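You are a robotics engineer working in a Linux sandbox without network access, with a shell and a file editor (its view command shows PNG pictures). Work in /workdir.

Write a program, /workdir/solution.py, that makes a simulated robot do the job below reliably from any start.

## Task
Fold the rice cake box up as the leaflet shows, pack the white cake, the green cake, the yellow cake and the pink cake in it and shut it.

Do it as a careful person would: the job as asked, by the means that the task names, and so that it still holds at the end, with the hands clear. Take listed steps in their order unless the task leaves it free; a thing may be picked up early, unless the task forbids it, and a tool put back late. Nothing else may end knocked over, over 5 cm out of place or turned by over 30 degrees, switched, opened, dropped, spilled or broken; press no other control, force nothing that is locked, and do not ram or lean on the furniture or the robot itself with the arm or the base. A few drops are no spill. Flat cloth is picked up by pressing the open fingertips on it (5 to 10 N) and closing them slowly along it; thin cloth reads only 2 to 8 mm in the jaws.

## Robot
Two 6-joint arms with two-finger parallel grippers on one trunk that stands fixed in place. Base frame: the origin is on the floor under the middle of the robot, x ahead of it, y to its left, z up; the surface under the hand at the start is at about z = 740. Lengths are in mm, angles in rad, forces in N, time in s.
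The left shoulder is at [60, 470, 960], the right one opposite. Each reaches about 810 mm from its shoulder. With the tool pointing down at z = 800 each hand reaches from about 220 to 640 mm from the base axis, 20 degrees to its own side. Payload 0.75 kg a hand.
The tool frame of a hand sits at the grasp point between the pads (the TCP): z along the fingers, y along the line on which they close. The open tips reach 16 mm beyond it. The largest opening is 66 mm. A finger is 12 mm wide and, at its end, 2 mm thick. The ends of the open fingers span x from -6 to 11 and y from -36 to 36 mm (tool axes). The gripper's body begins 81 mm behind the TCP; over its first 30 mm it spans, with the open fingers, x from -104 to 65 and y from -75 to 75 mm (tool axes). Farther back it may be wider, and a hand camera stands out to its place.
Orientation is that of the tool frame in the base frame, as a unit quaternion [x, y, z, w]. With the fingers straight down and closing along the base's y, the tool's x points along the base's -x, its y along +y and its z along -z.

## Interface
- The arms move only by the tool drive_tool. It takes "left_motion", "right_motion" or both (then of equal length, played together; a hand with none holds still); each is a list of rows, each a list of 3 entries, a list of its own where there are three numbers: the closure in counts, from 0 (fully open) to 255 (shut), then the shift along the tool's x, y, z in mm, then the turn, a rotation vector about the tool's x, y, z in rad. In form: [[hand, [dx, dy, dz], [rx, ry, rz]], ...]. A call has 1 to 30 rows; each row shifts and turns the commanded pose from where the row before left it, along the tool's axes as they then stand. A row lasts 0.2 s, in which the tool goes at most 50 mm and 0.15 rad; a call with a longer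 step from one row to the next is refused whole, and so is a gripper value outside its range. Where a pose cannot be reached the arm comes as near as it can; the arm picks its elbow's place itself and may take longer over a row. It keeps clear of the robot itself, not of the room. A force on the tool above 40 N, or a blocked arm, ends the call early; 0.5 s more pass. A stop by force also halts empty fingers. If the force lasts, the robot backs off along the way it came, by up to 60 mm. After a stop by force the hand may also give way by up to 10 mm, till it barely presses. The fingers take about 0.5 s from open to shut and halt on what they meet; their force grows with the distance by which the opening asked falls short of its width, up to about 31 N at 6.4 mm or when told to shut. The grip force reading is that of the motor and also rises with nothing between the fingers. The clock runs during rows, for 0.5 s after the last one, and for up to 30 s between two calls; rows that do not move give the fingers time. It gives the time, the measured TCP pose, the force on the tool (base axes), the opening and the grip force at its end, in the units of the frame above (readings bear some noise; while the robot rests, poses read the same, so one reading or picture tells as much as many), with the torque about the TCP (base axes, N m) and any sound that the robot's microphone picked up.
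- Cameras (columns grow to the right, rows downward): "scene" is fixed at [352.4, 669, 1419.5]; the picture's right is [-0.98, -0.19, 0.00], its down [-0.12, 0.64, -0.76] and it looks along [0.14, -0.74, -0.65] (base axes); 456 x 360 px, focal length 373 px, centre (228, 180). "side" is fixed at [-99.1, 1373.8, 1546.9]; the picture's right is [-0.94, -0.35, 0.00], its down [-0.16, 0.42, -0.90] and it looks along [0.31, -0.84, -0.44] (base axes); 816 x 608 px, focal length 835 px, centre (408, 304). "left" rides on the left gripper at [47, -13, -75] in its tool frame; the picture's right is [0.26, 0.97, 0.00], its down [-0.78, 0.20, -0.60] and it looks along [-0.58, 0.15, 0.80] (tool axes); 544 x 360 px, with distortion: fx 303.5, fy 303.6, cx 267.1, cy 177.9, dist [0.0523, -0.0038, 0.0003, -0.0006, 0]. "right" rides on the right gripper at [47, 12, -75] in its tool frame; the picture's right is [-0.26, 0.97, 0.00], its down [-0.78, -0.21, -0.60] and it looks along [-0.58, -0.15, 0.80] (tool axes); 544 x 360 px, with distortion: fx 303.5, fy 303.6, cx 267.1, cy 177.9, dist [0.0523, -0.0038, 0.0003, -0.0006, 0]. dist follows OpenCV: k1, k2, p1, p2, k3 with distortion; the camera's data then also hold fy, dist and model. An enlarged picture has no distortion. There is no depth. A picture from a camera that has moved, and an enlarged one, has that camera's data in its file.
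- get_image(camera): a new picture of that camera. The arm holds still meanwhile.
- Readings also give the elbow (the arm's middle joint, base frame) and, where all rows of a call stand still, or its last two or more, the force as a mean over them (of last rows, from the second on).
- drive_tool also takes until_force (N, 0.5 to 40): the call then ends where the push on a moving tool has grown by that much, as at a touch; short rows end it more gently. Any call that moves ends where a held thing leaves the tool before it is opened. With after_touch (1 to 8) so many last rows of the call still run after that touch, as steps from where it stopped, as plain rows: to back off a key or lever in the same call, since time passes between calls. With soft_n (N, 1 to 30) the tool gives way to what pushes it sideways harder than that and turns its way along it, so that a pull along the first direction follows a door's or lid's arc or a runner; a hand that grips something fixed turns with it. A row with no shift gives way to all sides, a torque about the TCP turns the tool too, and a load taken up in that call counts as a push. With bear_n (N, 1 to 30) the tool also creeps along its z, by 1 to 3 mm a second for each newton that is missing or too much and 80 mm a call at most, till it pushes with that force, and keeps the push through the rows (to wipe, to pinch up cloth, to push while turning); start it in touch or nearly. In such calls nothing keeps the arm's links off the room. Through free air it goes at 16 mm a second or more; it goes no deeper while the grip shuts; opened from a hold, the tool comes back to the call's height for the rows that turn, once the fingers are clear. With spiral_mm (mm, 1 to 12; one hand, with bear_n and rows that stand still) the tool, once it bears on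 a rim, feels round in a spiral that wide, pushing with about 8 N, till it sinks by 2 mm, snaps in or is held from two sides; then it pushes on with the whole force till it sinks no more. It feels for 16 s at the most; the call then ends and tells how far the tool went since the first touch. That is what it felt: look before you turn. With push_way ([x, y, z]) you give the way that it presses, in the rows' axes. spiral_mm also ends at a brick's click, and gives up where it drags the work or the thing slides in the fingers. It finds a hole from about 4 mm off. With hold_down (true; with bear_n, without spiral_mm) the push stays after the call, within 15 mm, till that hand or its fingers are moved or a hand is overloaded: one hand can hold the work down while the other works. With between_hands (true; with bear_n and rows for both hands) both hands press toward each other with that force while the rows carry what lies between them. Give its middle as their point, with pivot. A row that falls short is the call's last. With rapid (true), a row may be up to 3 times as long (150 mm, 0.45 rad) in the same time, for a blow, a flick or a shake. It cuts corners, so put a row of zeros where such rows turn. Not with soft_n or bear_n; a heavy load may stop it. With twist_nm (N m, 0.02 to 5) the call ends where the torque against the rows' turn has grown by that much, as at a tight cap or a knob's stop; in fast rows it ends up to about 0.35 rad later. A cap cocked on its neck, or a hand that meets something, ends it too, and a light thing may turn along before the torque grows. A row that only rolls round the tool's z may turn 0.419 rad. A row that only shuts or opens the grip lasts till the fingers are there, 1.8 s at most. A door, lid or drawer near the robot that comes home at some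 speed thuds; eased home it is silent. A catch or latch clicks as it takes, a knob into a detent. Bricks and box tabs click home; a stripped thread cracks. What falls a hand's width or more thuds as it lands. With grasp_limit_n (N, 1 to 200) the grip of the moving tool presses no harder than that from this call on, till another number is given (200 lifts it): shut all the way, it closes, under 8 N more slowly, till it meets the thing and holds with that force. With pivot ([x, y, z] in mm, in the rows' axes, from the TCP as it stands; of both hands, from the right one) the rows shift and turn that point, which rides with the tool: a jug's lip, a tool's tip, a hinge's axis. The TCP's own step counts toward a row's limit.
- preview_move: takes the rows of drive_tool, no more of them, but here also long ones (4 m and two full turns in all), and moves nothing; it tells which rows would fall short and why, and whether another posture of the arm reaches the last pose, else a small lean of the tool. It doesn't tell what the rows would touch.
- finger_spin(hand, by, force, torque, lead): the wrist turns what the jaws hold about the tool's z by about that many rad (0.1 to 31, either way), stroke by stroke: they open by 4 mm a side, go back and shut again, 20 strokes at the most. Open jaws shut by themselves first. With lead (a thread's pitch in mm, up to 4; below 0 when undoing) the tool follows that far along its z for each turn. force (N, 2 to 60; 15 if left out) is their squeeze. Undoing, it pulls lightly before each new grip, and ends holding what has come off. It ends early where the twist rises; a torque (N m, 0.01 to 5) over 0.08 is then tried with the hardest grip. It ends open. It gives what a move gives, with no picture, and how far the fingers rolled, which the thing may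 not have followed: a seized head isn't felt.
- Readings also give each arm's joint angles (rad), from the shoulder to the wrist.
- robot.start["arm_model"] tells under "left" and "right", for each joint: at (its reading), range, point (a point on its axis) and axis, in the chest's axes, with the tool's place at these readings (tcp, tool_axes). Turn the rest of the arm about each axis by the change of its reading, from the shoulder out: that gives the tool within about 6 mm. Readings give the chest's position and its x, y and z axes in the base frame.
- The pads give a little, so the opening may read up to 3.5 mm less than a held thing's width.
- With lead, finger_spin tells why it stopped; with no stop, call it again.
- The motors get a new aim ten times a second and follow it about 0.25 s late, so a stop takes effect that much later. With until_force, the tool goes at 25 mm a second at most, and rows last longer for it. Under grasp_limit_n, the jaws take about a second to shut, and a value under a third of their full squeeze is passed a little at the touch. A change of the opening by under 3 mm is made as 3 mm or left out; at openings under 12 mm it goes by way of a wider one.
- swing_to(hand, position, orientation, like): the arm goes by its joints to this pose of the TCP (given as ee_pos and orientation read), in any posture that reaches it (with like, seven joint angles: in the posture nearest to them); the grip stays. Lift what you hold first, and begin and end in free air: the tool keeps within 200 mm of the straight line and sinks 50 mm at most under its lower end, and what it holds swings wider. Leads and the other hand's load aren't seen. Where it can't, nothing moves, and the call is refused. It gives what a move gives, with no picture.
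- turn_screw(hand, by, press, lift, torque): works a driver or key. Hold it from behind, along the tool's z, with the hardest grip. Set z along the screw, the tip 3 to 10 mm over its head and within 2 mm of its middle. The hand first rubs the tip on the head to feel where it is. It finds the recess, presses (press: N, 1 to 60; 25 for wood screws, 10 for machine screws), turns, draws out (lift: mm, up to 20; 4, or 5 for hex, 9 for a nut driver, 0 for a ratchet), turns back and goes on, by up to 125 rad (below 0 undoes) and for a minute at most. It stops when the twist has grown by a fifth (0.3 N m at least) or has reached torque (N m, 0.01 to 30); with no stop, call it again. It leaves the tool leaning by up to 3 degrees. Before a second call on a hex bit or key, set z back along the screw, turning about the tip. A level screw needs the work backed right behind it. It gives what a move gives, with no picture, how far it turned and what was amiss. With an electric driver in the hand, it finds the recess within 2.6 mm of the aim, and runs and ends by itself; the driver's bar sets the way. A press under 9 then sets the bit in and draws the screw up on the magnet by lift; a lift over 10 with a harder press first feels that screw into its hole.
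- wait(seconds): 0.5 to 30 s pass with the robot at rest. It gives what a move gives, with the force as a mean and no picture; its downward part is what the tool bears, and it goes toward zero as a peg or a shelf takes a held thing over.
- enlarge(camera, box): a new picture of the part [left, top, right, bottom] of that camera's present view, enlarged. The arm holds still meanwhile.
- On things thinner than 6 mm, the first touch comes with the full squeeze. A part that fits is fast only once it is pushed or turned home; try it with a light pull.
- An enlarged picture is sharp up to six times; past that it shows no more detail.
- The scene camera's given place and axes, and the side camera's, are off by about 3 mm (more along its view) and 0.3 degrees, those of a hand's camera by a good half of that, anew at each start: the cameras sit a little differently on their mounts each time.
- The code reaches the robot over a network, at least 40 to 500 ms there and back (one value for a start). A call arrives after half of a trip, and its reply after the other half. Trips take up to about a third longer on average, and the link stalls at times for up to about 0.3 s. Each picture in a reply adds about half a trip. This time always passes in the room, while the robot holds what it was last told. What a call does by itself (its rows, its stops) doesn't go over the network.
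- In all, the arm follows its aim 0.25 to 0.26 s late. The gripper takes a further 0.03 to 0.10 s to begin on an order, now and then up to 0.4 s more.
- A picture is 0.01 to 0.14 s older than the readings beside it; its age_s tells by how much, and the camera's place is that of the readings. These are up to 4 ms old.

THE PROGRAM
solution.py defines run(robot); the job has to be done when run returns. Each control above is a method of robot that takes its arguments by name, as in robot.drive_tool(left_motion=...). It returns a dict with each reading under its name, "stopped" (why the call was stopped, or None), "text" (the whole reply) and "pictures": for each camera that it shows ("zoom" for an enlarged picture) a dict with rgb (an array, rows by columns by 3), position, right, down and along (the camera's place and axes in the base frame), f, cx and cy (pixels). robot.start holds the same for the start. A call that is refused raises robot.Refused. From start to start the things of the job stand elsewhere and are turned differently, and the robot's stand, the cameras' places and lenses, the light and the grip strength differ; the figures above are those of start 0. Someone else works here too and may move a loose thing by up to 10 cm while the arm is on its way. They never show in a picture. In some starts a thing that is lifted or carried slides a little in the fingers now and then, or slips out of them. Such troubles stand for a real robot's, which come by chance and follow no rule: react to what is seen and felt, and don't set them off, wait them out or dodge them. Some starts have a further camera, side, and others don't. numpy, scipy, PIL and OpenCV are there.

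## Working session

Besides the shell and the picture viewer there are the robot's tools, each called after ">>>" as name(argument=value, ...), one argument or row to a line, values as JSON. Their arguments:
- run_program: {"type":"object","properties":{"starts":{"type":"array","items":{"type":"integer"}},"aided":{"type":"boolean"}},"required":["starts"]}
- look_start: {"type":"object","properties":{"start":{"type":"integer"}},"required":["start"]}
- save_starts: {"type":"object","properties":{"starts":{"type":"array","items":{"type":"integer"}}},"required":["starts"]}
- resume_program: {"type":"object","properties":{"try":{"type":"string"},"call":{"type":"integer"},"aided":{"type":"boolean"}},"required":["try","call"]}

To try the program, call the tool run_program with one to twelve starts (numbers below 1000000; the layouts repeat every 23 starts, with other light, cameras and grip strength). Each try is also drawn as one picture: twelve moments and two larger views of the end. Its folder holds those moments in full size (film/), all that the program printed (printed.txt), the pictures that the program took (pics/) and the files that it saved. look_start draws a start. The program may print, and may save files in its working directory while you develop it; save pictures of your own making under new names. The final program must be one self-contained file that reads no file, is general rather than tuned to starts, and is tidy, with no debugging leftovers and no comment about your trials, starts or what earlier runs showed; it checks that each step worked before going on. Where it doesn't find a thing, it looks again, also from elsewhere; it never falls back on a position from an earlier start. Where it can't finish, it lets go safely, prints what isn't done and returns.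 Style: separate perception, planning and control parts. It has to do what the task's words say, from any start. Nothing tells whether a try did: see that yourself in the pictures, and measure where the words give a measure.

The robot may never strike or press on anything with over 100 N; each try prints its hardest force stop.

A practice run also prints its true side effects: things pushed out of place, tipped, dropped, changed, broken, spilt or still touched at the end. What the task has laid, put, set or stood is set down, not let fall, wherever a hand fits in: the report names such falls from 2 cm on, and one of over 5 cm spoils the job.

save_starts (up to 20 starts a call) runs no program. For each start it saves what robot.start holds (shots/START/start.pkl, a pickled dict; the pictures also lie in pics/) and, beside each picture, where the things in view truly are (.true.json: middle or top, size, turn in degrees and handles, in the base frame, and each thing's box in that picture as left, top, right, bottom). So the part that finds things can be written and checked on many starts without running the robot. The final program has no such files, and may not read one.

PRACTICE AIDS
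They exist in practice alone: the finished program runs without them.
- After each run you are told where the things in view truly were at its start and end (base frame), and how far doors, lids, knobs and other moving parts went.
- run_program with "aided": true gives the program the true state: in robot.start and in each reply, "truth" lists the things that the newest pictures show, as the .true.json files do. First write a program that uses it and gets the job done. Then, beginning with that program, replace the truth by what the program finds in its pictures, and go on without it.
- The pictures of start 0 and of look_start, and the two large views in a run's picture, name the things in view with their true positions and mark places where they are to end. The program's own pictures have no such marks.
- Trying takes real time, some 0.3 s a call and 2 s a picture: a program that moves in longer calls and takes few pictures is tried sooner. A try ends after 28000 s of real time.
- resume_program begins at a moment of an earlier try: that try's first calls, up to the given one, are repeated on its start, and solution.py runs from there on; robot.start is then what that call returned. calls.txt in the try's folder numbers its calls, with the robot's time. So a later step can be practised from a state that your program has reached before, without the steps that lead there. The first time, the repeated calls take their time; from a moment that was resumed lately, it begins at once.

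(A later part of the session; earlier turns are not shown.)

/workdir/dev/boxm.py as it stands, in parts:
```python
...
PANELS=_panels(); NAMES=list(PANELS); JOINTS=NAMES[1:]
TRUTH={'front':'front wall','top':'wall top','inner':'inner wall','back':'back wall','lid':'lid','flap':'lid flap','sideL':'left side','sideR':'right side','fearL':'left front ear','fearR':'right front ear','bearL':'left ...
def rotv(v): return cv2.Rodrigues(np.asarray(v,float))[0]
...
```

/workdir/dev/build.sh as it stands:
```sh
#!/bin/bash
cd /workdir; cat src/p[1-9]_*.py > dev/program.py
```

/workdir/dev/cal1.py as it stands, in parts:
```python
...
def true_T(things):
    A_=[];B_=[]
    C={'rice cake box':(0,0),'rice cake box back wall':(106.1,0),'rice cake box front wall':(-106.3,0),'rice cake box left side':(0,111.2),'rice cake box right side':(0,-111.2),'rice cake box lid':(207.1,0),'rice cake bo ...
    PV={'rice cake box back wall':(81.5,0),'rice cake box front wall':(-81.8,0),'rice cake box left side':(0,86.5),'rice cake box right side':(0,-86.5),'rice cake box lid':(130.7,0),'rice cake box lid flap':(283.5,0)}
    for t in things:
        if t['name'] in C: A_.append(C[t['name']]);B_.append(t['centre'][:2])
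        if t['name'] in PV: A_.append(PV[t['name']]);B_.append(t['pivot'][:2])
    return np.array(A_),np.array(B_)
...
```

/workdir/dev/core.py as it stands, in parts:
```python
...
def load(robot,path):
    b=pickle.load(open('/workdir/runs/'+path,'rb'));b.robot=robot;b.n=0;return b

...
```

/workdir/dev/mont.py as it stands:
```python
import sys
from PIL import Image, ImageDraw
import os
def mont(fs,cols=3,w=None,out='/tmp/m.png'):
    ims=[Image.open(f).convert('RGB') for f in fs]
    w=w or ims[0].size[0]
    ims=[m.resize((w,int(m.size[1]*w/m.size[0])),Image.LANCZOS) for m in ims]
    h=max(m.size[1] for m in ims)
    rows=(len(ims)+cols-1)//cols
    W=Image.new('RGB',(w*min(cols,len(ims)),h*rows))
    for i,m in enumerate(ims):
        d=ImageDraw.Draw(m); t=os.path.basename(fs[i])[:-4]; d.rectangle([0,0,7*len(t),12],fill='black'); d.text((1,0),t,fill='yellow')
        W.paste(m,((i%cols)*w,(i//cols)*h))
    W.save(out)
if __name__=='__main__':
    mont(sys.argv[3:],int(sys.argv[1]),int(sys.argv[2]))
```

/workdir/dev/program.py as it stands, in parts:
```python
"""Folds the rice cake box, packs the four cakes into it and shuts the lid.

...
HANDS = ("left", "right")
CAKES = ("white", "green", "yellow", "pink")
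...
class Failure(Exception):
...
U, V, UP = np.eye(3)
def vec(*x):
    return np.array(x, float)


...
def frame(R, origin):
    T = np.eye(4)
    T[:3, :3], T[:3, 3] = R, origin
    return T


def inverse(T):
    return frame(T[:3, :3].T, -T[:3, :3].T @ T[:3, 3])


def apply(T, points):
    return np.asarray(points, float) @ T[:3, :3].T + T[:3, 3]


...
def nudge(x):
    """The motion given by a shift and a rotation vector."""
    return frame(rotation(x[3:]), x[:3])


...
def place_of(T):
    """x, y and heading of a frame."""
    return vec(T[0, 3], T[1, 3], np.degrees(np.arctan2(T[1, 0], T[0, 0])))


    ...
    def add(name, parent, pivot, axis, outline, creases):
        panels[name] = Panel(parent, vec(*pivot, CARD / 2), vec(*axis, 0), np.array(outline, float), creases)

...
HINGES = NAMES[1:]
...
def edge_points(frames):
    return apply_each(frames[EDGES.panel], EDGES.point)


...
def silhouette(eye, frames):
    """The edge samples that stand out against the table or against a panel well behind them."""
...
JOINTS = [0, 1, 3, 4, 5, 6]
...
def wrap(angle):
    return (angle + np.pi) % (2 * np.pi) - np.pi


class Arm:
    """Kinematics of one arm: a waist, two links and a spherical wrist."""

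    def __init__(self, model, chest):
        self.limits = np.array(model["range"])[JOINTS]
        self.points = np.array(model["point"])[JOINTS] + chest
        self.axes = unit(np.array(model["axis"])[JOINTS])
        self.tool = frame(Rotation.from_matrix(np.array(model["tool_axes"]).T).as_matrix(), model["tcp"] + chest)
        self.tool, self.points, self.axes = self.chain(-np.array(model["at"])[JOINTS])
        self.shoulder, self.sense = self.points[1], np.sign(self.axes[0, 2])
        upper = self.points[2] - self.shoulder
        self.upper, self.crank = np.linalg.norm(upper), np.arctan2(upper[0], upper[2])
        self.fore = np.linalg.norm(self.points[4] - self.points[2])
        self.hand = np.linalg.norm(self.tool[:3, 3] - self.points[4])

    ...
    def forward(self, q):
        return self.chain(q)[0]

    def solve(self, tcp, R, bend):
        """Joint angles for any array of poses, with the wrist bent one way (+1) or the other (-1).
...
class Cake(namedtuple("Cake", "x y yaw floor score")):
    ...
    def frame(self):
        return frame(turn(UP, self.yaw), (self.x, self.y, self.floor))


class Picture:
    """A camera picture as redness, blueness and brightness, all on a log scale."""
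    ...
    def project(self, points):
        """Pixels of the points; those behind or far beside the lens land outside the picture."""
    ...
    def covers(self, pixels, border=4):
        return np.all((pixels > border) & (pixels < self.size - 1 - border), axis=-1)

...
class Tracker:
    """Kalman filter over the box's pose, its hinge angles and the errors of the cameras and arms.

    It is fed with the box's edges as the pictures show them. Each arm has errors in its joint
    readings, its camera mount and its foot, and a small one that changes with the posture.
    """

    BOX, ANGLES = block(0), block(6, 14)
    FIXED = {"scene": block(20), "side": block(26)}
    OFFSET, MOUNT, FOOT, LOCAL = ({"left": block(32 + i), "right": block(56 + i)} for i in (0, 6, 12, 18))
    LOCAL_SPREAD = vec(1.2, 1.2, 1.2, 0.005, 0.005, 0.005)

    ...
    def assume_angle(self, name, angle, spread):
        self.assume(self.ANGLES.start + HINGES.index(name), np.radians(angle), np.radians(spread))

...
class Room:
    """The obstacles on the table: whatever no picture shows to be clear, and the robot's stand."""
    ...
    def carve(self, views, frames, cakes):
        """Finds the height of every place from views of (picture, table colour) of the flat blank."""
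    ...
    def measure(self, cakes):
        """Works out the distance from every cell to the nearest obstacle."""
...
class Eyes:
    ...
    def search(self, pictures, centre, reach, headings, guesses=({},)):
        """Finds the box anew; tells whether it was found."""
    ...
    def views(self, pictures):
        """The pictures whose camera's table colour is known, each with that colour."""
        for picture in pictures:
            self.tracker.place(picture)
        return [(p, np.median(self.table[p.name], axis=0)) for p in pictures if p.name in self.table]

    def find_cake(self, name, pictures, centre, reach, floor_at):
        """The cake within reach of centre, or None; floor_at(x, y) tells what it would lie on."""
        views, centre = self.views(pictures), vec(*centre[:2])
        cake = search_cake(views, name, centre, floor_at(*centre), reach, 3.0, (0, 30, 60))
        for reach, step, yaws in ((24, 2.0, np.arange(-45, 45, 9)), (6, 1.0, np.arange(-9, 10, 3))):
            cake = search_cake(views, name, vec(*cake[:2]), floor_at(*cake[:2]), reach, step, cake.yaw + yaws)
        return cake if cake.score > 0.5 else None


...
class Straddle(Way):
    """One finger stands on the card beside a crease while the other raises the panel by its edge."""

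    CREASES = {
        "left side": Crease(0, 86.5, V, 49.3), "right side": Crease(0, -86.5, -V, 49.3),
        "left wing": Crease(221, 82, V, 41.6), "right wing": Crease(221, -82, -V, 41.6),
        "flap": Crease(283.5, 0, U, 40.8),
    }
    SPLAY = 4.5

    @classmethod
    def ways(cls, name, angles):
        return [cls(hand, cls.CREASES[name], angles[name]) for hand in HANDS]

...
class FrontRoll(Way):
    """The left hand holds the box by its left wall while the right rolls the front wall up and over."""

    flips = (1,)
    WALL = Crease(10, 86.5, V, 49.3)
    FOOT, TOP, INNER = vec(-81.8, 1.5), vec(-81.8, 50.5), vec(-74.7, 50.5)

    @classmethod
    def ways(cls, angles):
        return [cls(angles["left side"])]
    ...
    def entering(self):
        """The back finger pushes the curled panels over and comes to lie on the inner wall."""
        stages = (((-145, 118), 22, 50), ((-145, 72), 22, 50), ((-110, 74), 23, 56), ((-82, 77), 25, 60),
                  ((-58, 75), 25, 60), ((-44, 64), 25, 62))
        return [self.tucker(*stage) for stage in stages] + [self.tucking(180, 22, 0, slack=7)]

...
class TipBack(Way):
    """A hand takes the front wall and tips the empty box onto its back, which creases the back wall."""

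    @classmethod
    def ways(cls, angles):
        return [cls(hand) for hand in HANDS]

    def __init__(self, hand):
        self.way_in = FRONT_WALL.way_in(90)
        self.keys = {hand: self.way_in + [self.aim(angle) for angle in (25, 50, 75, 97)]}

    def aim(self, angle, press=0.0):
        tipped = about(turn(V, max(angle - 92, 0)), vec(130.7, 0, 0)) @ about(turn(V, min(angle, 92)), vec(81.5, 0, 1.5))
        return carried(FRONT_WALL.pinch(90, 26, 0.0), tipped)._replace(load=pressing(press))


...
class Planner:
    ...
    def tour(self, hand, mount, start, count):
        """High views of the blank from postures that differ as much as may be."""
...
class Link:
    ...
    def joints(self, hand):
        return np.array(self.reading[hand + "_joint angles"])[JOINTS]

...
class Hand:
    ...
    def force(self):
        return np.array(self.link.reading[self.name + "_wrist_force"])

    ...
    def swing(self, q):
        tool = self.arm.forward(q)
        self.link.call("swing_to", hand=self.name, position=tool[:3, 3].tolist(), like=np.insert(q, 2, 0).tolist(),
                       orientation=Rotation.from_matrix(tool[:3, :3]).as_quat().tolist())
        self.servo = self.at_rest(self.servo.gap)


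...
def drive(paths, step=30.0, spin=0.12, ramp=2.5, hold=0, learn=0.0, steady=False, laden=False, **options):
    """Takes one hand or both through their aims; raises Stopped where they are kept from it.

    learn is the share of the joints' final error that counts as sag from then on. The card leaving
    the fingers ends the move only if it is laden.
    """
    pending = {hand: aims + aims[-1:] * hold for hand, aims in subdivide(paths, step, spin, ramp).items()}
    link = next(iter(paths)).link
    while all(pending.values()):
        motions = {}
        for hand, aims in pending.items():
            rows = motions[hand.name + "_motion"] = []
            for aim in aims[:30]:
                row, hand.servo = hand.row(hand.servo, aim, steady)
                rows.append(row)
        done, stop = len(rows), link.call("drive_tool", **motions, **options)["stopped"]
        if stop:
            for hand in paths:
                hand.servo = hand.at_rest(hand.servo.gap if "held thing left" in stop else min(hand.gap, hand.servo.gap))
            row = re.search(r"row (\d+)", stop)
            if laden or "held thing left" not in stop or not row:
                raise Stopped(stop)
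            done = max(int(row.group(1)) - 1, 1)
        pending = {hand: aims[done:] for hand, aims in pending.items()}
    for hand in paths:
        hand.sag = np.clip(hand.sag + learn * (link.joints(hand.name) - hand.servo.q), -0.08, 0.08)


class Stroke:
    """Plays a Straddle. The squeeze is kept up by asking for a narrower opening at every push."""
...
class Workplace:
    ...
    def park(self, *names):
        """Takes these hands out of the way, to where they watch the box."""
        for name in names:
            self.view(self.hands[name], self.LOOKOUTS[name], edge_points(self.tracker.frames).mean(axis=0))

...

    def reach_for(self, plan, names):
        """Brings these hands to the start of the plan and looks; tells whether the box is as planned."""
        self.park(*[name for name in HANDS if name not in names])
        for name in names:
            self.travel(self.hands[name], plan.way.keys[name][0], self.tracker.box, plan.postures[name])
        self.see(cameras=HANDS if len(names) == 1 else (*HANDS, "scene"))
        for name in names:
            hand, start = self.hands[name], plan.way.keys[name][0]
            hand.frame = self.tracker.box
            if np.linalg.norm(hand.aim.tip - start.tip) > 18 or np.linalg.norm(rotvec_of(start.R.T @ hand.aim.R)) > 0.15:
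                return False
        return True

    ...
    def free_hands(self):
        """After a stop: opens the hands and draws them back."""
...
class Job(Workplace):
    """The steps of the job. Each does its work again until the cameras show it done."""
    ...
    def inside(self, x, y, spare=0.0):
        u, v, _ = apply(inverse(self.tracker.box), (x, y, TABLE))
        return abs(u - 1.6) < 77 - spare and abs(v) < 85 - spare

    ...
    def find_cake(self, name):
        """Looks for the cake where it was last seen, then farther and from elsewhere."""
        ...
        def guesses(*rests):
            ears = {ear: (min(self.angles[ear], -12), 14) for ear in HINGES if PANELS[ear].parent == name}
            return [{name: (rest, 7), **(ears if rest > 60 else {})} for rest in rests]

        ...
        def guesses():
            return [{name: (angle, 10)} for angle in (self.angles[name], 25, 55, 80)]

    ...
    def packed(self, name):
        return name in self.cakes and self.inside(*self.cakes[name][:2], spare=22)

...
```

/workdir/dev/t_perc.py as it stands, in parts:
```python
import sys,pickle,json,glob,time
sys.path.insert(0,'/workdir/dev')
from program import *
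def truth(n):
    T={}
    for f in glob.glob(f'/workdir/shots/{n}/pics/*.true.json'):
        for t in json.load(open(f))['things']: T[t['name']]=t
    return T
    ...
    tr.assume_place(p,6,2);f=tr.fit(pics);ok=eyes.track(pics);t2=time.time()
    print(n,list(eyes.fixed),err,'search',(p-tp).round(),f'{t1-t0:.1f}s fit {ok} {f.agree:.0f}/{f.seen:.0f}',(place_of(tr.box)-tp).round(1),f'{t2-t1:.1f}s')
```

```bash
cd /workdir; cat > dev/harness.py <<'E'
"""wraps the program with logs, overlays and stage pickles"""
import os
for k in('OMP_NUM_THREADS','OPENBLAS_NUM_THREADS'): os.environ[k]='1'
import sys,pickle,glob,time,traceback,types
sys.path.insert(0,'/workdir/dev')
import numpy as np, cv2
cv2.setNumThreads(1)
import program as P
from program import *
LOG=None;S=types.SimpleNamespace(job=None,truth={},fresh=set())
def fmt(x):
    if isinstance(x,np.ndarray): return '['+' '.join(f'{v:.1f}' if abs(v)<30 else f'{v:.0f}' for v in x.ravel())+']'
    if isinstance(x,(float,np.floating)): return f'{x:.1f}'
    return str(x)
def log(*a):
    global LOG
    LOG=LOG or open('log.txt','a');print(getattr(S.job.link,'count',0) if S.job else 0,*map(fmt,a),file=LOG,flush=True)
SHORT={'front':'F','top':'T','inner':'I','back':'B','lid':'L','flap':'Fl','left side':'sL','right side':'sR','left front ear':'feL','right front ear':'feR','left back ear':'beL','right back ear':'beR','left wing':'wL','right wing':'wR'}
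TRUTH={'front':'front wall','top':'wall top','inner':'inner wall','back':'back wall','flap':'lid flap','left wing':'left lid wing','right wing':'right lid wing'}
def true_angles(): return {n:S.truth['rice cake box '+TRUTH.get(n,n)]['now'] for n in HINGES if 'rice cake box '+TRUTH.get(n,n) in S.truth}
def wrapm(cls,name):
    def deco(f):
        old=getattr(cls,name);setattr(cls,name,lambda *a,**k:f(old,*a,**k))
    return deco
@wrapm(Link,'call')
def _(old,s,name,**k):
    r=old(s,name,**k);s.count=getattr(s,'count',0)+1
    t=r.get('truth')
    if name in('drive_tool','swing_to'): S.fresh=set()
    elif t:
        for x in (t['things'] if isinstance(t,dict) else t): S.truth[x['name']]=x;S.fresh.add(x['name'])
    if r.get('stopped'): log('STOP',r['stopped'][:150],[np.round(r[h+'_wrist_force']).tolist() for h in HANDS])
    for line in r['text'].split('\n'):
        if 'heard' in line or 'short' in line or 'reach' in line: log('  >>',line[:200])
    if name=='swing_to': log('swing',k['hand'],np.degrees(k['like']).round(),np.degrees(s.joints(k['hand'])).round())
    return r
@wrapm(Picture,'__init__')
def _(old,s,name,data,q=None):
    old(s,name,data,q);s.rgb=data['rgb'];s.n=getattr(S.job.link,'count',0) if S.job else 0
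def overlay(pic,frames,tag=''):
    im=np.ascontiguousarray(pic.rgb[...,::-1]).copy();e=silhouette(pic.eye,frames)
    for p,t in zip(pic.project(e.point),e.on_table):
        if pic.covers(p,0): cv2.circle(im,(int(p[0]*16),int(p[1]*16)),12,(0,0,255) if t else (255,0,0),-1,cv2.LINE_AA,4)
    cv2.imwrite(f'v{pic.n:04d}_{pic.name}{tag}.jpg',im)
@wrapm(Tracker,'fit')
def _(old,s,*a,**k):
    f=old(s,*a,**k);S.fits.append(f'{f.agree:.0f}/{f.seen:.0f}');return f
S.fits=[]
def state_text(tr):
    ta=true_angles();a=tr.angles;b=S.truth.get('rice cake box');p=place_of(tr.box);s=fmt(p)
    if b and 'rice cake box' in S.fresh:
        d=p-vec(*b['centre'][:2],b['yaw']+90);d[2]=(d[2]+180)%360-180;s+=' err'+fmt(d.round())+(f" tilt{b['tilt']}" if b['tilt'] else '')
    for n in HINGES:
        t=ta.get(n) if 'rice cake box '+TRUTH.get(n,n) in S.fresh else None
        if abs(a[n])>1.5 or abs(t or 0)>1.5:
            old=S.shown.get(n)
            if old is None or abs(old-a[n])>2.5 or (t is not None and abs(t-a[n])>3):
                s+=f' {SHORT[n]}={a[n]:.0f}'+('' if t is None else f'({t:.0f})');S.shown[n]=a[n]
    return s
S.shown={}
@wrapm(Eyes,'track')
def _(old,s,pictures,guesses=({},)):
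    S.fits=[];ok=old(s,pictures,guesses)
    for p in pictures: overlay(p,s.tracker.frames,'' if ok else '_X')
    log('look' if ok else 'LOST',''.join(p.name[:1] if p.name in HANDS else p.name[:2].upper() for p in pictures),','.join(S.fits),state_text(s.tracker));return ok
@wrapm(Eyes,'find_cake')
def _(old,s,name,pictures,centre,reach,floor_at):
    c=old(s,name,pictures,centre,reach,floor_at);t=S.truth.get(name+' cake')
    log('cake',name,len(pictures),reach,'none' if c is None else f'{c.x:.0f} {c.y:.0f} y{c.yaw:.0f} f{c.floor-740:.0f} s{c.score:.2f}',
        '' if not t else f"true {t['centre']} {t['yaw']} t{t['tilt']}" if c is None else f"err {c.x-t['centre'][0]:.0f} {c.y-t['centre'][1]:.0f} {c.floor+15-t['centre'][2]:.0f} y{(c.yaw-t['yaw']+45)%90-45:.0f} t{t['tilt']}");return c
@wrapm(Planner,'route')
def _(old,s,agenda):
    t=time.process_time();r=old(s,agenda);log('route',r[0],'->',r[-1],len(r),f'{time.process_time()-t:.0f}s');return r
@wrapm(Workplace,'reach_for')
def _(old,s,plan,names):
    log('reach',type(plan.way).__name__,f'm={plan.margin:.0f}',' '.join(f'{h[0]}{p.flip:+d}{p.bend:+d}' for h,p in plan.postures.items()));ok=old(s,plan,names)
    if not ok: log('NOT AS PLANNED')
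    return ok
def fingers(h):
    T=inverse(h.frame)@h.tool;return f'A/B {fmt(apply(T,[0,-h.flip*h.gap/2,16]))} {fmt(apply(T,[0,h.flip*h.gap/2,16]))} gap {h.gap} F {fmt(h.frame[:3,:3].T@h.force)} q {np.degrees(h.link.joints(h.name)).round().astype(int).tolist()}'
@wrapm(Stroke,'seat')
def _(old,s):
    old(s);s.trace=[];log('seated',f'{s.way.angle:.0f} d={s.way.depth:.0f}',fingers(s.hand))
@wrapm(Stroke,'push')
def _(old,s,*a,**k):
    old(s,*a,**k);s.trace.append(f'{s.lean:.0f}:{s.hand.gap:.0f}/{s.hand.squeeze:.0f}/{s.hand.force[2]:.0f}')
for _n in('pry','fold'):
    @wrapm(Stroke,_n)
    def _(old,s,*a,_n=_n):
        r=old(s,*a);log(_n,f'{r:.0f}',' '.join(s.trace));return r
@wrapm(Hand,'grip')
def _(old,s,gap,*a,**k):
    old(s,gap,*a,**k)
    if gap==0: log('gripped',s.name[0],fingers(s),s.squeeze)
def room_picture(job):
    h=job.room.heights;im=cv2.applyColorMap(np.clip(h*1.2,0,255).astype('u1'),cv2.COLORMAP_JET);im[h==0]=0
    im=cv2.resize(im,None,fx=4,fy=4,interpolation=cv2.INTER_NEAREST)
    for p in edge_points(job.tracker.frames): cv2.circle(im,(int((p[1]+705)*.4),int((p[0]+5)*.4)),0,(255,255,255),-1)
    for c in job.cakes.values(): cv2.circle(im,(int((c.y+705)*.4),int((c.x+5)*.4)),10,(0,255,255),1)
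    cv2.imwrite('room.png',im[::-1,::-1])
def save(job,number):
    robot,reading,agenda=job.link.robot,job.link.reading,job.agenda;job.link.robot=None;job.agenda=[];job.link.reading={k:v for k,v in reading.items() if k!='pictures'}
    keep=job.room.cells,job.room.distance,job.eyes.fixed;job.room.cells=job.room.distance=None
    job.eyes.fixed={n:Picture.__new__(Picture) for n in keep[2]}
    for n,p in keep[2].items(): job.eyes.fixed[n].__dict__={k:v for k,v in p.__dict__.items() if k not in('rgb','colour')}
    pickle.dump((job,number),open(f"stage{number:02d}_c{getattr(job.link,'count',0)}_t{S.time:.1f}.pkl",'wb'))
    job.link.robot,job.link.reading,job.agenda=robot,reading,agenda;job.room.cells,job.room.distance,job.eyes.fixed=keep
def load(path,robot=None):
    job,number=pickle.load(open(path,'rb'));job.link.robot=robot;job.room.cells=Room().cells
    job.room.measure([c for n,c in job.cakes.items() if not job.packed(n)]);S.job=job;return job,number
def run(robot,until=99,stage=None):
    if stage:
        job,first=load(glob.glob('/workdir/runs/'+stage)[0],robot)
    else: job,first=Job(robot),0
    S.job=job;steps=job.steps();t0=time.process_time()
    for number,(what,step,_) in list(enumerate(steps))[first:until]:
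        S.time=job.link.reading['time_s'];log('=====',number,what,f't={S.time:.0f} cpu={time.process_time()-t0:.0f}')
        if number: save(job,number)
        job.agenda=[task for _,_,task in steps[number:] if task]
        try: step()
        except (Failure,Stopped,robot.Refused) as trouble:
            log('GIVEN UP',trouble);job.free_hands();print('GIVEN UP at',number,trouble);return
        except Exception:
            log(traceback.format_exc());print('CRASH at',number,traceback.format_exc().splitlines()[-1]);return
        if number==0: room_picture(job)
    S.time=job.link.reading['time_s'];save(job,number+1);log('END',f't={S.time:.0f} cpu={time.process_time()-t0:.0f}');print('END')
E
cat > dev/dryrun.py <<'E'
"""kinematic stand-in for the robot: checks the program's logic and the planner"""
from harness import *
from t_perc import truth
import program as P
class Fake:
    class Refused(Exception): pass
    def __init__(s,st):
        s.start=st;s.r={k:v for k,v in st.items() if k!='pictures'};s.rows=0
        s.arms={h:Arm(st['arm_model'][h],np.array(st['chest position'])) for h in HANDS}
        s.T={h:s.arms[h].forward(np.array(st[h+'_joint angles'])[JOINTS]) for h in HANDS}
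    def set(s,h,T,bend=None):
        q0=np.array(s.r[h+'_joint angles'])[JOINTS];q=wrap(s.arms[h].solve(T[:3,3],T[:3,:3],bend or np.sign(q0[4]))[0]);s.T[h]=T
        if bend is None and np.abs(q-q0).max()>.45: log('!! jump',h,np.degrees(q0),np.degrees(q))
        s.r[h+'_joint angles']=np.insert(q,2,0);s.r[h+'_ee_pos']=T[:3,3];s.r[h+'_orientation']=Rotation.from_matrix(T[:3,:3]).as_quat()
    def drive_tool(s,**k):
        for h in HANDS:
            for g,d,r in k.get(h+'_motion',[]):
                s.set(h,s.T[h]@nudge(np.r_[d,r]));s.r[h+'_finger_gap']=49. if k.get('grasp_limit_n')==3 else 66*(1-g/255);s.r[h+'_grip_force']=7.
        n=max(len(k.get(h+'_motion',[])) for h in HANDS);s.r['time_s']+=.2*n+.8;s.r['stopped']=None;s.r['text']='';return dict(s.r)
    def swing_to(s,hand,position,orientation,like):
        s.set(hand,frame(Rotation.from_quat(orientation).as_matrix(),position),np.sign(like[5]));return dict(s.r)
def mock(job,T):
    def track(pictures,guesses=({},)):
        for n,(a,sp) in guesses[0].items(): job.tracker.assume_angle(n,a,1)
        return True
    job.eyes.track=track;job.eyes.picture=lambda *a,**k:None
    def find(name,pictures,centre,reach,floor_at):
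        if job.inside(*centre[:2]): return Cake(*centre[:2],0,743,1)
        t=T[name+' cake'];return Cake(*t['centre'][:2],t['yaw'],752,1)
    job.eyes.find_cake=find
if __name__=='__main__':
    P.Stroke.fold=lambda s,t:t
    os.makedirs('/workdir/t/dry',exist_ok=True);os.chdir('/workdir/t/dry');open('log.txt','w')
    for a in sys.argv[1:]:
        if a.isdigit():
            n=int(a);st=pickle.load(open(f'/workdir/shots/{n}/start.pkl','rb'));T=truth(n);robot=Fake(st);job=S.job=Job(robot)
            pics=list(job.eyes.fixed.values());job.eyes.search(pics,vec(400,100),270,np.arange(-40,90,5))
            for h in HANDS:
                p=Picture(h,st['pictures'][h],job.link.joints(h));job.eyes.track([p]);pics.append(p)
            mock(job,T);job.cakes={c:job.eyes.find_cake(c,0,(0,0),0,0) for c in CAKES}
            job.room.carve(job.eyes.views(pics),job.tracker.frames,list(job.cakes.values()));room_picture(job);job.park(*HANDS)
            log('tour',[len(job.planner.tour(h,job.eyes.mounts[h],job.hands[h].servo.q,40)) for h in HANDS])
        else:
            job,_=load(glob.glob(f'/workdir/runs/{a}/stage01*')[0]);r=job.link.reading;robot=Fake.__new__(Fake);robot.r=dict(r);robot.arms=job.tracker.arms
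            robot.T={h:job.hands[h].servo.command for h in HANDS};job.link.robot=robot
            for h in job.hands.values(): h.sag*=0
            mock(job,{c+' cake':dict(centre=k[:2],yaw=k.yaw) for c,k in job.cakes.items()})
        steps=job.steps();log('#####',a,place_of(job.tracker.box))
        for number,(what,step,_) in list(enumerate(steps))[1:]:
            job.agenda=[task for _,_,task in steps[number:] if task];log('=',what)
            try: step()
            except Failure as e: log('FAIL',e);break
        log('t',robot.r['time_s'])
E
time python3 dev/dryrun.py 1 && cat t/dry/log.txt | cut -c1-170 | grep -v "seated\|gripped\|pry"
```

```text
0 look SCSI 464/572 [379 185 8.8]
0 look l 201/204 [380 185 8.8]
0 LOST r 16/17 [380 185 8.8]
2 tour [40, 15]
2 ##### 1 [380 185 8.8]
2 = raising the left side
2 reach Straddle m=22 l+1+1
12 reach Straddle m=22 l+1+1
17 = raising the right side
17 reach Straddle m=22 l-1+1
27 reach Straddle m=22 l-1+1
32 = folding in the left front ear
32 reach EarRoll m=22 l+1+1
41 = folding in the right front ear
41 reach EarRoll m=22 l+1+1
49 = folding in the left back ear
49 reach EarRoll m=22 l-1+1
57 = folding in the right back ear
57 reach EarRoll m=13 l-1+1
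65 = locking the front wall
65 route [380 185 8.8] -> [338 143 45] 7 2s
65 reach Slide m=22 l+1+1
72 reach FrontRoll m=22 l+1+1 r+1+1
97 = raising the left wing
97 reach Straddle m=22 l+1+1
109 reach Straddle m=22 l+1+1
114 = raising the right wing
114 reach Straddle m=10 l-1+1
124 reach Straddle m=11 l-1+1
129 = raising the flap
129 reach Straddle m=22 l+1+1
139 reach Straddle m=22 l+1+1
144 = creasing the back wall
144 route [330 134 45] -> [358 92 63] 4 2s
144 reach Slide m=22 l-1+1
152 reach TipBack m=22 l-1+1
160 = packing the white cake
175 = packing the green cake
188 = packing the yellow cake
202 = packing the pink cake
215 = shutting the lid
215 reach Closing m=20 l+1+1 r+1-1
218 swing right [59 12.0 0.0 123 -9.0 -29.0 5.0] [59 12.0 123 -9.0 -29.0 5.0]
235 swing right [23.0 -5.0 0.0 146 116 67 19.0] [23.0 -5.0 147 116 67 19.0]
236 t 559.8
real	0m13.510s
user	0m12.958s
sys	0m0.325s
```

```bash
cd /workdir; cat > solution.py <<'E'
import sys; sys.path.insert(0,'/workdir/dev')
import harness
def run(robot):
    harness.run(robot)
E
ls runs | tail -2
```

```text
052_start1
053_start1
```

>>> run_program(
  starts=[1,0,10,7],
  aided=true,
)

```text
start 1: the program ran to its end; ended at 690 s after 365 calls; force stops 0; side effects: none; picture: runs/054_start1/film.png
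truly, at the start (base frame, mm): rice cake box middle [379.0, 185.0, 741.0], turned -81.0 degrees; white cake middle [490.0, -224.0, 767.0], turned 96.0 degrees; rice cake box inside top [380.0, 185.0, 743.0], turned -81.0 degrees; green cake middle [477.0, -129.0, 767.0], turned 104.0 degrees; yellow cake middle [395.0, -237.0, 767.0], turned 92.0 degrees; pink cake middle [381.0, -142.0, 767.0], turned 100.0 degrees; cake board middle [436.0, -183.0, 746.0], turned 98.0 degrees; rice cake box right front ear middle [290.0, 59.0, 741.0], turned to -0.0 degrees (shut 90.0, open 0.0); rice cake box wall top middle [246.0, 164.0, 741.0], turned to -0.0 degrees (shut 90.0, open 0.0); rice cake box front wall middle [274.0, 169.0, 741.0], turned to -0.0 degrees (shut 90.0, open 0.0); rice cake box inner wall middle [219.0, 160.0, 741.0], turned to -0.0 degrees (shut 90.0, open 0.0); rice cake box right side middle [396.0, 75.0, 741.0], turned to 0.0 degrees (shut 90.0, open 0.0); rice cake box left front ear middle [255.0, 278.0, 741.0], turned to -0.0 degrees (shut 90.0, open 0.0); rice cake box left side middle [362.0, 295.0, 741.0], turned to 0.0 degrees (shut 90.0, open 0.0); rice cake box right back ear middle [500.0, 92.0, 741.0], turned to 0.0 degrees (shut 90.0, open 0.0); rice cake box back wall middle [484.0, 202.0, 741.0], turned to -0.0 degrees (shut 90.0, open 0.0)
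truly, at the end (base frame, mm): rice cake box middle [345.0, 141.0, 741.0], turned -64.0 degrees; white cake middle [490.0, -224.0, 767.0], turned 96.0 degrees; rice cake box inside top [346.0, 142.0, 743.0], turned -64.0 degrees; green cake middle [477.0, -129.0, 767.0], turned 104.0 degrees; yellow cake middle [395.0, -237.0, 767.0], turned 92.0 degrees; pink cake middle [362.0, -165.0, 767.0], turned 100.0 degrees; rice cake box left back ear middle [391.0, 232.0, 769.0], turned to 83.7 degrees (shut 90.0, open 0.0); rice cake box left side middle [306.0, 221.0, 766.0], turned to 83.4 degrees (shut 90.0, open 0.0); rice cake box right back ear middle [448.0, 119.0, 771.0], turned to 79.5 degrees (shut 90.0, open 0.0); rice cake box right side middle [385.0, 59.0, 766.0], turned to 78.2 degrees (shut 90.0, open 0.0); rice cake box left front ear middle [246.0, 160.0, 769.0], turned to 84.4 degrees (shut 90.0, open 0.0); rice cake box right front ear middle [298.0, 48.0, 771.0], turned to 80.5 degrees (shut 90.0, open 0.0); rice cake box back wall middle [440.0, 187.0, 741.0], turned to -0.0 degrees (shut 90.0, open 0.0); rice cake box front wall middle [249.0, 95.0, 742.0], turned to 0.0 degrees (shut 90.0, open 0.0); rice cake box wall top middle [224.0, 82.0, 742.0], turned to 0.1 degrees (shut 90.0, open 0.0); rice cake box inner wall middle [199.0, 70.0, 742.0], turned to 0.0 degrees (shut 90.0, open 0.0)
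truly, parts that move: rice cake box right front ear turns from 90 (shut) to 0 (open) degrees: -0 at the start, -9 to 157.3 on the way, 80.5 at the end; rice cake box wall top turns from 90 (shut) to 0 (open) degrees: -0 at the start, -0.1 to 0.1 on the way, 0.1 at the end; rice cake box front wall turns from 90 (shut) to 0 (open) degrees: -0 at the start, -0 to 1.5 on the way, 0 at the end; rice cake box inner wall turns from 90 (shut) to 0 (open) degrees: -0 at the start, -0 to -0 on the way, 0 at the end; rice cake box right side turns from 90 (shut) to 0 (open) degrees: 0 at the start, 0 to 139.2 on the way, 78.2 at the end; rice cake box left front ear turns from 90 (shut) to 0 (open) degrees: -0 at the start, -26.4 to 160.5 on the way, 84.4 at the end; rice cake box left side turns from 90 (shut) to 0 (open) degrees: 0 at the start, 0 to 147.7 on the way, 83.4 at the end; rice cake box right back ear turns from 90 (shut) to 0 (open) degrees: 0 at the start, -9 to 153.7 on the way, 79.5 at the end
GIVEN UP at 7 there is no place within reach to work on the box

start 0: the program ran to its end; ended at 387 s after 262 calls; force stops 0; side effects: none; picture: runs/054_start0/film.png
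truly, at the start (base frame, mm): rice cake box middle [314.0, 114.0, 741.0], turned -113.0 degrees; white cake middle [425.0, -285.0, 767.0], turned 56.0 degrees; rice cake box inside top [315.0, 113.0, 743.0], turned -113.0 degrees; green cake middle [476.0, -204.0, 767.0], turned 64.0 degrees; yellow cake middle [344.0, -234.0, 767.0], turned 52.0 degrees; pink cake middle [395.0, -153.0, 767.0], turned 60.0 degrees; rice cake box back wall middle [412.0, 72.0, 741.0], turned to -0.0 degrees (shut 90.0, open 0.0); rice cake box right side middle [270.0, 12.0, 741.0], turned to 0.0 degrees (shut 90.0, open 0.0); rice cake box right back ear middle [367.0, -30.0, 741.0], turned to 0.0 degrees (shut 90.0, open 0.0); cake board middle [410.0, -219.0, 746.0], turned 58.0 degrees; rice cake box left side middle [357.0, 216.0, 741.0], turned to 0.0 degrees (shut 90.0, open 0.0); rice cake box front wall middle [216.0, 156.0, 741.0], turned to -0.0 degrees (shut 90.0, open 0.0); rice cake box left back ear middle [455.0, 174.0, 741.0], turned to 0.0 degrees (shut 90.0, open 0.0); rice cake box lid middle [504.0, 32.0, 741.0], turned to 0.0 degrees (shut 90.0, open 0.0); rice cake box right front ear middle [171.0, 54.0, 741.0], turned to -0.0 degrees (shut 90.0, open 0.0); rice cake box right lid wing middle [468.0, -62.0, 741.0], turned to 0.0 degrees (shut 90.0, open 0.0)
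truly, at the end (base frame, mm): rice cake box middle [323.0, 93.0, 741.0], turned -110.0 degrees; white cake middle [425.0, -287.0, 767.0], turned 56.0 degrees; rice cake box inside top [324.0, 92.0, 743.0], turned -110.0 degrees; green cake middle [476.0, -206.0, 767.0], turned 64.0 degrees; yellow cake middle [344.0, -237.0, 767.0], turned 52.0 degrees; pink cake middle [394.0, -155.0, 767.0], turned 60.0 degrees; rice cake box right side middle [284.0, -12.0, 742.0], turned to 0.1 degrees (shut 90.0, open 0.0); rice cake box right back ear middle [384.0, -48.0, 742.0], turned to 0.2 degrees (shut 90.0, open 0.0); rice cake box right front ear middle [184.0, 25.0, 742.0], turned to 0.3 degrees (shut 90.0, open 0.0); rice cake box back wall middle [422.0, 56.0, 742.0], turned to 0.0 degrees (shut 90.0, open 0.0); rice cake box front wall middle [223.0, 129.0, 742.0], turned to 0.2 degrees (shut 90.0, open 0.0); rice cake box wall top middle [196.0, 139.0, 742.0], turned to -0.1 degrees (shut 90.0, open 0.0); rice cake box left side middle [353.0, 176.0, 766.0], turned to 84.5 degrees (shut 90.0, open 0.0); rice cake box inner wall middle [171.0, 148.0, 742.0], turned to -0.0 degrees (shut 90.0, open 0.0); rice cake box right lid wing middle [486.0, -74.0, 742.0], turned to 0.1 degrees (shut 90.0, open 0.0); rice cake box left back ear middle [453.0, 143.0, 766.0], turned to -7.6 degrees (shut 90.0, open 0.0)
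truly, parts that move: rice cake box back wall turns from 90 (shut) to 0 (open) degrees: -0 at the start, -0 to 0.1 on the way, 0 at the end; rice cake box right side turns from 90 (shut) to 0 (open) degrees: 0 at the start, 0 to 0.4 on the way, 0.1 at the end; rice cake box right back ear turns from 90 (shut) to 0 (open) degrees: 0 at the start, 0 to 0.4 on the way, 0.2 at the end; rice cake box left side turns from 90 (shut) to 0 (open) degrees: 0 at the start, 0 to 147.6 on the way, 84.5 at the end; rice cake box front wall turns from 90 (shut) to 0 (open) degrees: -0 at the start, -0 to 0.5 on the way, 0.2 at the end; rice cake box left back ear turns from 90 (shut) to 0 (open) degrees: 0 at the start, -25.9 to 0.2 on the way, -7.6 at the end; rice cake box lid turns from 90 (shut) to 0 (open) degrees: 0 at the start, -0.1 to 0 on the way, -0 at the end; rice cake box right front ear turns from 90 (shut) to 0 (open) degrees: -0 at the start, -0 to 0.4 on the way, 0.3 at the end
GIVEN UP at 2 the right side does not stay up

start 10: the program ran to its end; ended at 1061 s after 659 calls; force stops 7, the hardest at 47 N; side effects: none; picture: runs/054_start10/film.png
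truly, at the start (base frame, mm): rice cake box middle [405.0, 295.0, 741.0], turned -65.0 degrees; white cake middle [529.0, -86.0, 767.0], turned 143.0 degrees; rice cake box inside top [406.0, 296.0, 743.0], turned -65.0 degrees; green cake middle [451.0, -31.0, 767.0], turned 151.0 degrees; yellow cake middle [474.0, -164.0, 767.0], turned 139.0 degrees; pink cake middle [396.0, -109.0, 767.0], turned 147.0 degrees; rice cake box right front ear middle [354.0, 149.0, 741.0], turned to -0.0 degrees (shut 90.0, open 0.0); cake board middle [462.0, -97.0, 746.0], turned 145.0 degrees; rice cake box right side middle [452.0, 194.0, 741.0], turned to 0.0 degrees (shut 90.0, open 0.0); rice cake box front wall middle [308.0, 250.0, 741.0], turned to -0.0 degrees (shut 90.0, open 0.0); rice cake box wall top middle [283.0, 238.0, 741.0], turned to -0.0 degrees (shut 90.0, open 0.0); rice cake box inner wall middle [258.0, 227.0, 741.0], turned to 0.0 degrees (shut 90.0, open 0.0); rice cake box right back ear middle [548.0, 239.0, 741.0], turned to 0.0 degrees (shut 90.0, open 0.0); rice cake box back wall middle [501.0, 340.0, 741.0], turned to -0.0 degrees (shut 90.0, open 0.0); rice cake box left front ear middle [260.0, 350.0, 741.0], turned to -0.0 degrees (shut 90.0, open 0.0); rice cake box left side middle [358.0, 396.0, 741.0], turned to 0.0 degrees (shut 90.0, open 0.0)
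truly, at the end (base frame, mm): rice cake box middle [492.0, 172.0, 742.0], turned 49.0 degrees; white cake middle [529.0, -86.0, 767.0], turned 143.0 degrees; rice cake box inside top [491.0, 174.0, 743.0], turned 49.0 degrees; green cake middle [451.0, -31.0, 767.0], turned 151.0 degrees; yellow cake middle [474.0, -164.0, 767.0], turned 139.0 degrees; pink cake middle [396.0, -109.0, 767.0], turned 147.0 degrees; rice cake box lid flap middle [263.0, 372.0, 742.0], turned to 1.4 degrees (shut 90.0, open 0.0); rice cake box right lid wing middle [388.0, 374.0, 760.0], turned to 85.0 degrees (shut 90.0, open 0.0); rice cake box lid middle [336.0, 308.0, 741.0], turned to 0.1 degrees (shut 90.0, open 0.0); rice cake box left lid wing middle [280.0, 249.0, 760.0], turned to 92.3 degrees (shut 90.0, open 0.0); rice cake box back wall middle [412.0, 242.0, 742.0], turned to -0.1 degrees (shut 90.0, open 0.0); rice cake box right back ear middle [469.0, 273.0, 767.0], turned to 78.8 degrees (shut 90.0, open 0.0); rice cake box left back ear middle [390.0, 183.0, 766.0], turned to 77.8 degrees (shut 90.0, open 0.0); cake board middle [462.0, -97.0, 746.0], turned 145.0 degrees; rice cake box right side middle [549.0, 238.0, 766.0], turned to 88.7 degrees (shut 90.0, open 0.0); rice cake box left side middle [436.0, 107.0, 766.0], turned to 90.0 degrees (shut 90.0, open 0.0)
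truly, parts that move: rice cake box right front ear turns from 90 (shut) to 0 (open) degrees: -0 at the start, -5.7 to 153.5 on the way, 89.6 at the end; rice cake box right side turns from 90 (shut) to 0 (open) degrees: 0 at the start, 0 to 136.7 on the way, 88.7 at the end; rice cake box front wall turns from 90 (shut) to 0 (open) degrees: -0 at the start, -5.5 to 91.4 on the way, 89.5 at the end; rice cake box wall top turns from 90 (shut) to 0 (open) degrees: -0 at the start, -1.8 to 97.8 on the way, 80.6 at the end; rice cake box inner wall turns from 90 (shut) to 0 (open) degrees: 0 at the start, -1.4 to 108.7 on the way, 98.5 at the end; rice cake box right back ear turns from 90 (shut) to 0 (open) degrees: 0 at the start, -2.9 to 155.3 on the way, 78.8 at the end; rice cake box back wall turns from 90 (shut) to 0 (open) degrees: -0 at the start, -1.4 to 4.5 on the way, -0.1 at the end; rice cake box left front ear turns from 90 (shut) to 0 (open) degrees: -0 at the start, -24.4 to 158.5 on the way, 89.6 at the end
GIVEN UP at 10 the flap does not stay up

start 7: the program ran to its end; ended at 263 s after 153 calls; force stops 0; side effects: none; picture: runs/054_start7/film.png
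truly, at the start (base frame, mm): rice cake box middle [327.0, 148.0, 741.0], turned -70.0 degrees; white cake middle [374.0, -194.0, 767.0], turned -29.0 degrees; rice cake box inside top [329.0, 149.0, 743.0], turned -70.0 degrees; green cake middle [459.0, -237.0, 767.0], turned -21.0 degrees; yellow cake middle [416.0, -108.0, 767.0], turned -33.0 degrees; pink cake middle [502.0, -151.0, 767.0], turned -25.0 degrees; rice cake box back wall middle [427.0, 185.0, 741.0], turned to -0.0 degrees (shut 90.0, open 0.0); rice cake box right back ear middle [464.0, 80.0, 741.0], turned to 0.0 degrees (shut 90.0, open 0.0); rice cake box left back ear middle [388.0, 289.0, 741.0], turned to 0.0 degrees (shut 90.0, open 0.0); rice cake box right side middle [365.0, 44.0, 741.0], turned to 0.0 degrees (shut 90.0, open 0.0); rice cake box left side middle [289.0, 253.0, 741.0], turned to 0.0 degrees (shut 90.0, open 0.0); rice cake box lid middle [522.0, 219.0, 741.0], turned to 0.0 degrees (shut 90.0, open 0.0); rice cake box front wall middle [227.0, 112.0, 741.0], turned to -0.0 degrees (shut 90.0, open 0.0); rice cake box right lid wing middle [559.0, 126.0, 741.0], turned to 0.0 degrees (shut 90.0, open 0.0); rice cake box left lid wing middle [490.0, 315.0, 741.0], turned to 0.0 degrees (shut 90.0, open 0.0); rice cake box wall top middle [201.0, 102.0, 741.0], turned to -0.0 degrees (shut 90.0, open 0.0)
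truly, at the end (base frame, mm): rice cake box middle [327.0, 148.0, 741.0], turned -70.0 degrees; white cake middle [373.0, -196.0, 767.0], turned -28.0 degrees; rice cake box inside top [329.0, 149.0, 743.0], turned -70.0 degrees; green cake middle [459.0, -238.0, 767.0], turned -20.0 degrees; yellow cake middle [416.0, -109.0, 767.0], turned -32.0 degrees; pink cake middle [502.0, -152.0, 767.0], turned -24.0 degrees; cake board middle [437.0, -174.0, 746.0], turned -26.0 degrees; rice cake box right front ear middle [264.0, 7.0, 741.0], turned to -0.0 degrees (shut 90.0, open 0.0); rice cake box left back ear middle [388.0, 289.0, 741.0], turned to 0.0 degrees (shut 90.0, open 0.0); rice cake box left side middle [289.0, 253.0, 741.0], turned to 0.0 degrees (shut 90.0, open 0.0); rice cake box right side middle [365.0, 44.0, 741.0], turned to 0.0 degrees (shut 90.0, open 0.0); rice cake box left lid wing middle [490.0, 315.0, 741.0], turned to 0.0 degrees (shut 90.0, open 0.0); rice cake box left front ear middle [188.0, 216.0, 741.0], turned to -0.0 degrees (shut 90.0, open 0.0); blue shorts middle [570.0, 692.0, 777.0], its own corners (two of the hem, then the upper outer ends) [[559.0, 646.0, 745.0], [689.0, 655.0, 745.0], [688.0, 759.0, 750.0], [540.0, 785.0, 746.0]], the middle of its top edge [645.0, 712.0, 745.0], 18% lying open; rice cake box wall top middle [201.0, 102.0, 741.0], turned to -0.0 degrees (shut 90.0, open 0.0); rice cake box inner wall middle [175.0, 93.0, 741.0], turned to -0.0 degrees (shut 90.0, open 0.0)
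truly, parts that move: rice cake box back wall turns from 90 (shut) to 0 (open) degrees: -0 at the start, -0 to -0 on the way, -0 at the end; rice cake box right back ear turns from 90 (shut) to 0 (open) degrees: 0 at the start, 0 to 0 on the way, 0 at the end; rice cake box left back ear turns from 90 (shut) to 0 (open) degrees: 0 at the start, 0 to 0 on the way, 0 at the end; rice cake box right side turns from 90 (shut) to 0 (open) degrees: 0 at the start, 0 to 0 on the way, 0 at the end; rice cake box left side turns from 90 (shut) to 0 (open) degrees: 0 at the start, 0 to 0 on the way, 0 at the end; rice cake box lid turns from 90 (shut) to 0 (open) degrees: 0 at the start, 0 to 0 on the way, 0 at the end; rice cake box front wall turns from 90 (shut) to 0 (open) degrees: -0 at the start, -0 to -0 on the way, -0 at the end; rice cake box right lid wing turns from 90 (shut) to 0 (open) degrees: 0 at the start, 0 to 0 on the way, 0 at the end
GIVEN UP at 1 the left side does not stay up
```

```bash
cd /workdir; cut -c1-190 runs/054_start7/log.txt | head -40; python3 dev/mont.py 4 400 runs/054_start{0,1,7,10}/room.png
```

```text
0 ===== 0 finding the blank t=0 cpu=0
0 look SCSI 468/575 [329 157 19.9]
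4 look lSC 394/506 [327 156 20.1] err[0.0 8.0 0.0]
5   >> left hand out of reach, approached as far as the arm can: row 24 (row 24: the arm would meet the robot's body; short by 5.0 mm and 0.087 rad)
6   >> left hand out of reach, approached as far as the arm can: row 1 (row 1: the arm would meet the robot's body; short by 5.0 mm and 0.07 rad)
7   >> left hand out of reach, approached as far as the arm can: row 1 (row 1: the arm would meet the robot's body; short by 12.0 mm and 0.087 rad)
9 look lSC 252/306 [325 156 20.2] err[-2.0 8.0 0.0]
10   >> left hand out of reach, approached as far as the arm can: row 1 (row 1: the arm would meet the robot's body; short by 37.0 mm and 0.157 rad)
12 look lSC 250/305 [325 156 20.2] err[-2.0 8.0 0.0]
13   >> left hand out of reach, approached as far as the arm can: row 1 (row 1: the arm would meet the robot's body; short by 29.0 mm and 0.017 rad)
16 look lSC 234/281 [325 156 20.2] err[-2.0 8.0 0.0]
19 look lSC 279/342 [325 156 20.2] err[-2.0 8.0 0.0]
22 look rSC 432/559 [324 155 20.2] err[-3.0 7.0 0.0]
26 look rSC 315/414 [323 155 20.2] err[-4.0 7.0 0.0]
30 look rSC 285/394 [323 154 20.2] err[-4.0 6.0 0.0]
34 look rSC 372/524 [323 154 20.2] err[-4.0 6.0 0.0]
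38 look rSC 363/443 [323 154 20.2] err[-4.0 6.0 0.0]
39 cake yellow 12 450 413 -102 y63 f12 s0.81 err -3 7 0 y5 t0
39 cake green 12 450 457 -232 y69 f12 s0.85 err -2 6 0 y-1 t0
46 cake white 2 200 373 -191 y63 f12 s0.76 err 0 5 0 y1 t0
46 cake green 2 200 460 -232 y69 f12 s0.77 err 1 6 0 y-1 t0
46 cake yellow 2 200 416 -103 y57 f12 s0.90 err 0 6 0 y-1 t0
46 cake pink 2 200 504 -144 y69 f12 s0.88 err 2 8 0 y3 t0
46 ===== 1 raising the left side t=125 cpu=10
46 reach Straddle m=22 l+1+1
48   >> left hand out of reach, approached as far as the arm can: row 10 (row 10: the arm would meet the robot's body; short by 7.0 mm and 0.07 rad)
50 look lr 192/228 [323 153 20.1] err[-4.0 5.0 0.0]
51   >> left hand out of reach, approached as far as the arm can: row 1 (row 1: the arm would meet the robot's body; short by 38.0 mm and 0.157 rad)
52   >> left hand out of reach, approached as far as the arm can: row 1 (row 1: the arm would meet the robot's body; short by 28.0 mm and 0.017 rad)
53   >> left hand out of reach, approached as far as the arm can: row 1 (row 1: the arm would meet the robot's body; short by 14.0 mm and 0.035 rad)
53 seated -0 d=11 A/B [-14.2 370 132] [-25.4 431 153] gap 65.9 F [4.7 -1.0 -2.0] q [-17, 2, 136, -1, 84, 27]
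55   >> left hand out of reach, approached as far as the arm can: row 2 (row 2: the arm would meet the robot's body; short by 8.0 mm and 0.087 rad)
58   >> left hand out of reach, approached as far as the arm can: row 3 (row 3: the arm would meet the robot's body; short by 7.0 mm and 0.105 rad)
58 pry 50 -4:51/0/-1 12:48/0/0 22:45/0/0 30:42/0/1 38:39/0/1
61 look lr 190/236,190/236 [323 153 20.1] err[-4.0 5.0 0.0]
61 reach Straddle m=22 l+1+1
64 look lr 192/263 [323 153 20.1] err[-4.0 5.0 0.0]
67 seated 0 d=11 A/B [-5.0 379 134] [-25.3 440 146] gap 64.8 F [2.8 -0.1 1.1] q [-28, 0, 137, 2, 82, 18]
69 pry 20 -4:53/0/0 12:49/0/-1
72 look lr 191/267,191/267 [323 153 20.2] err[-4.0 5.0 0.0]
```

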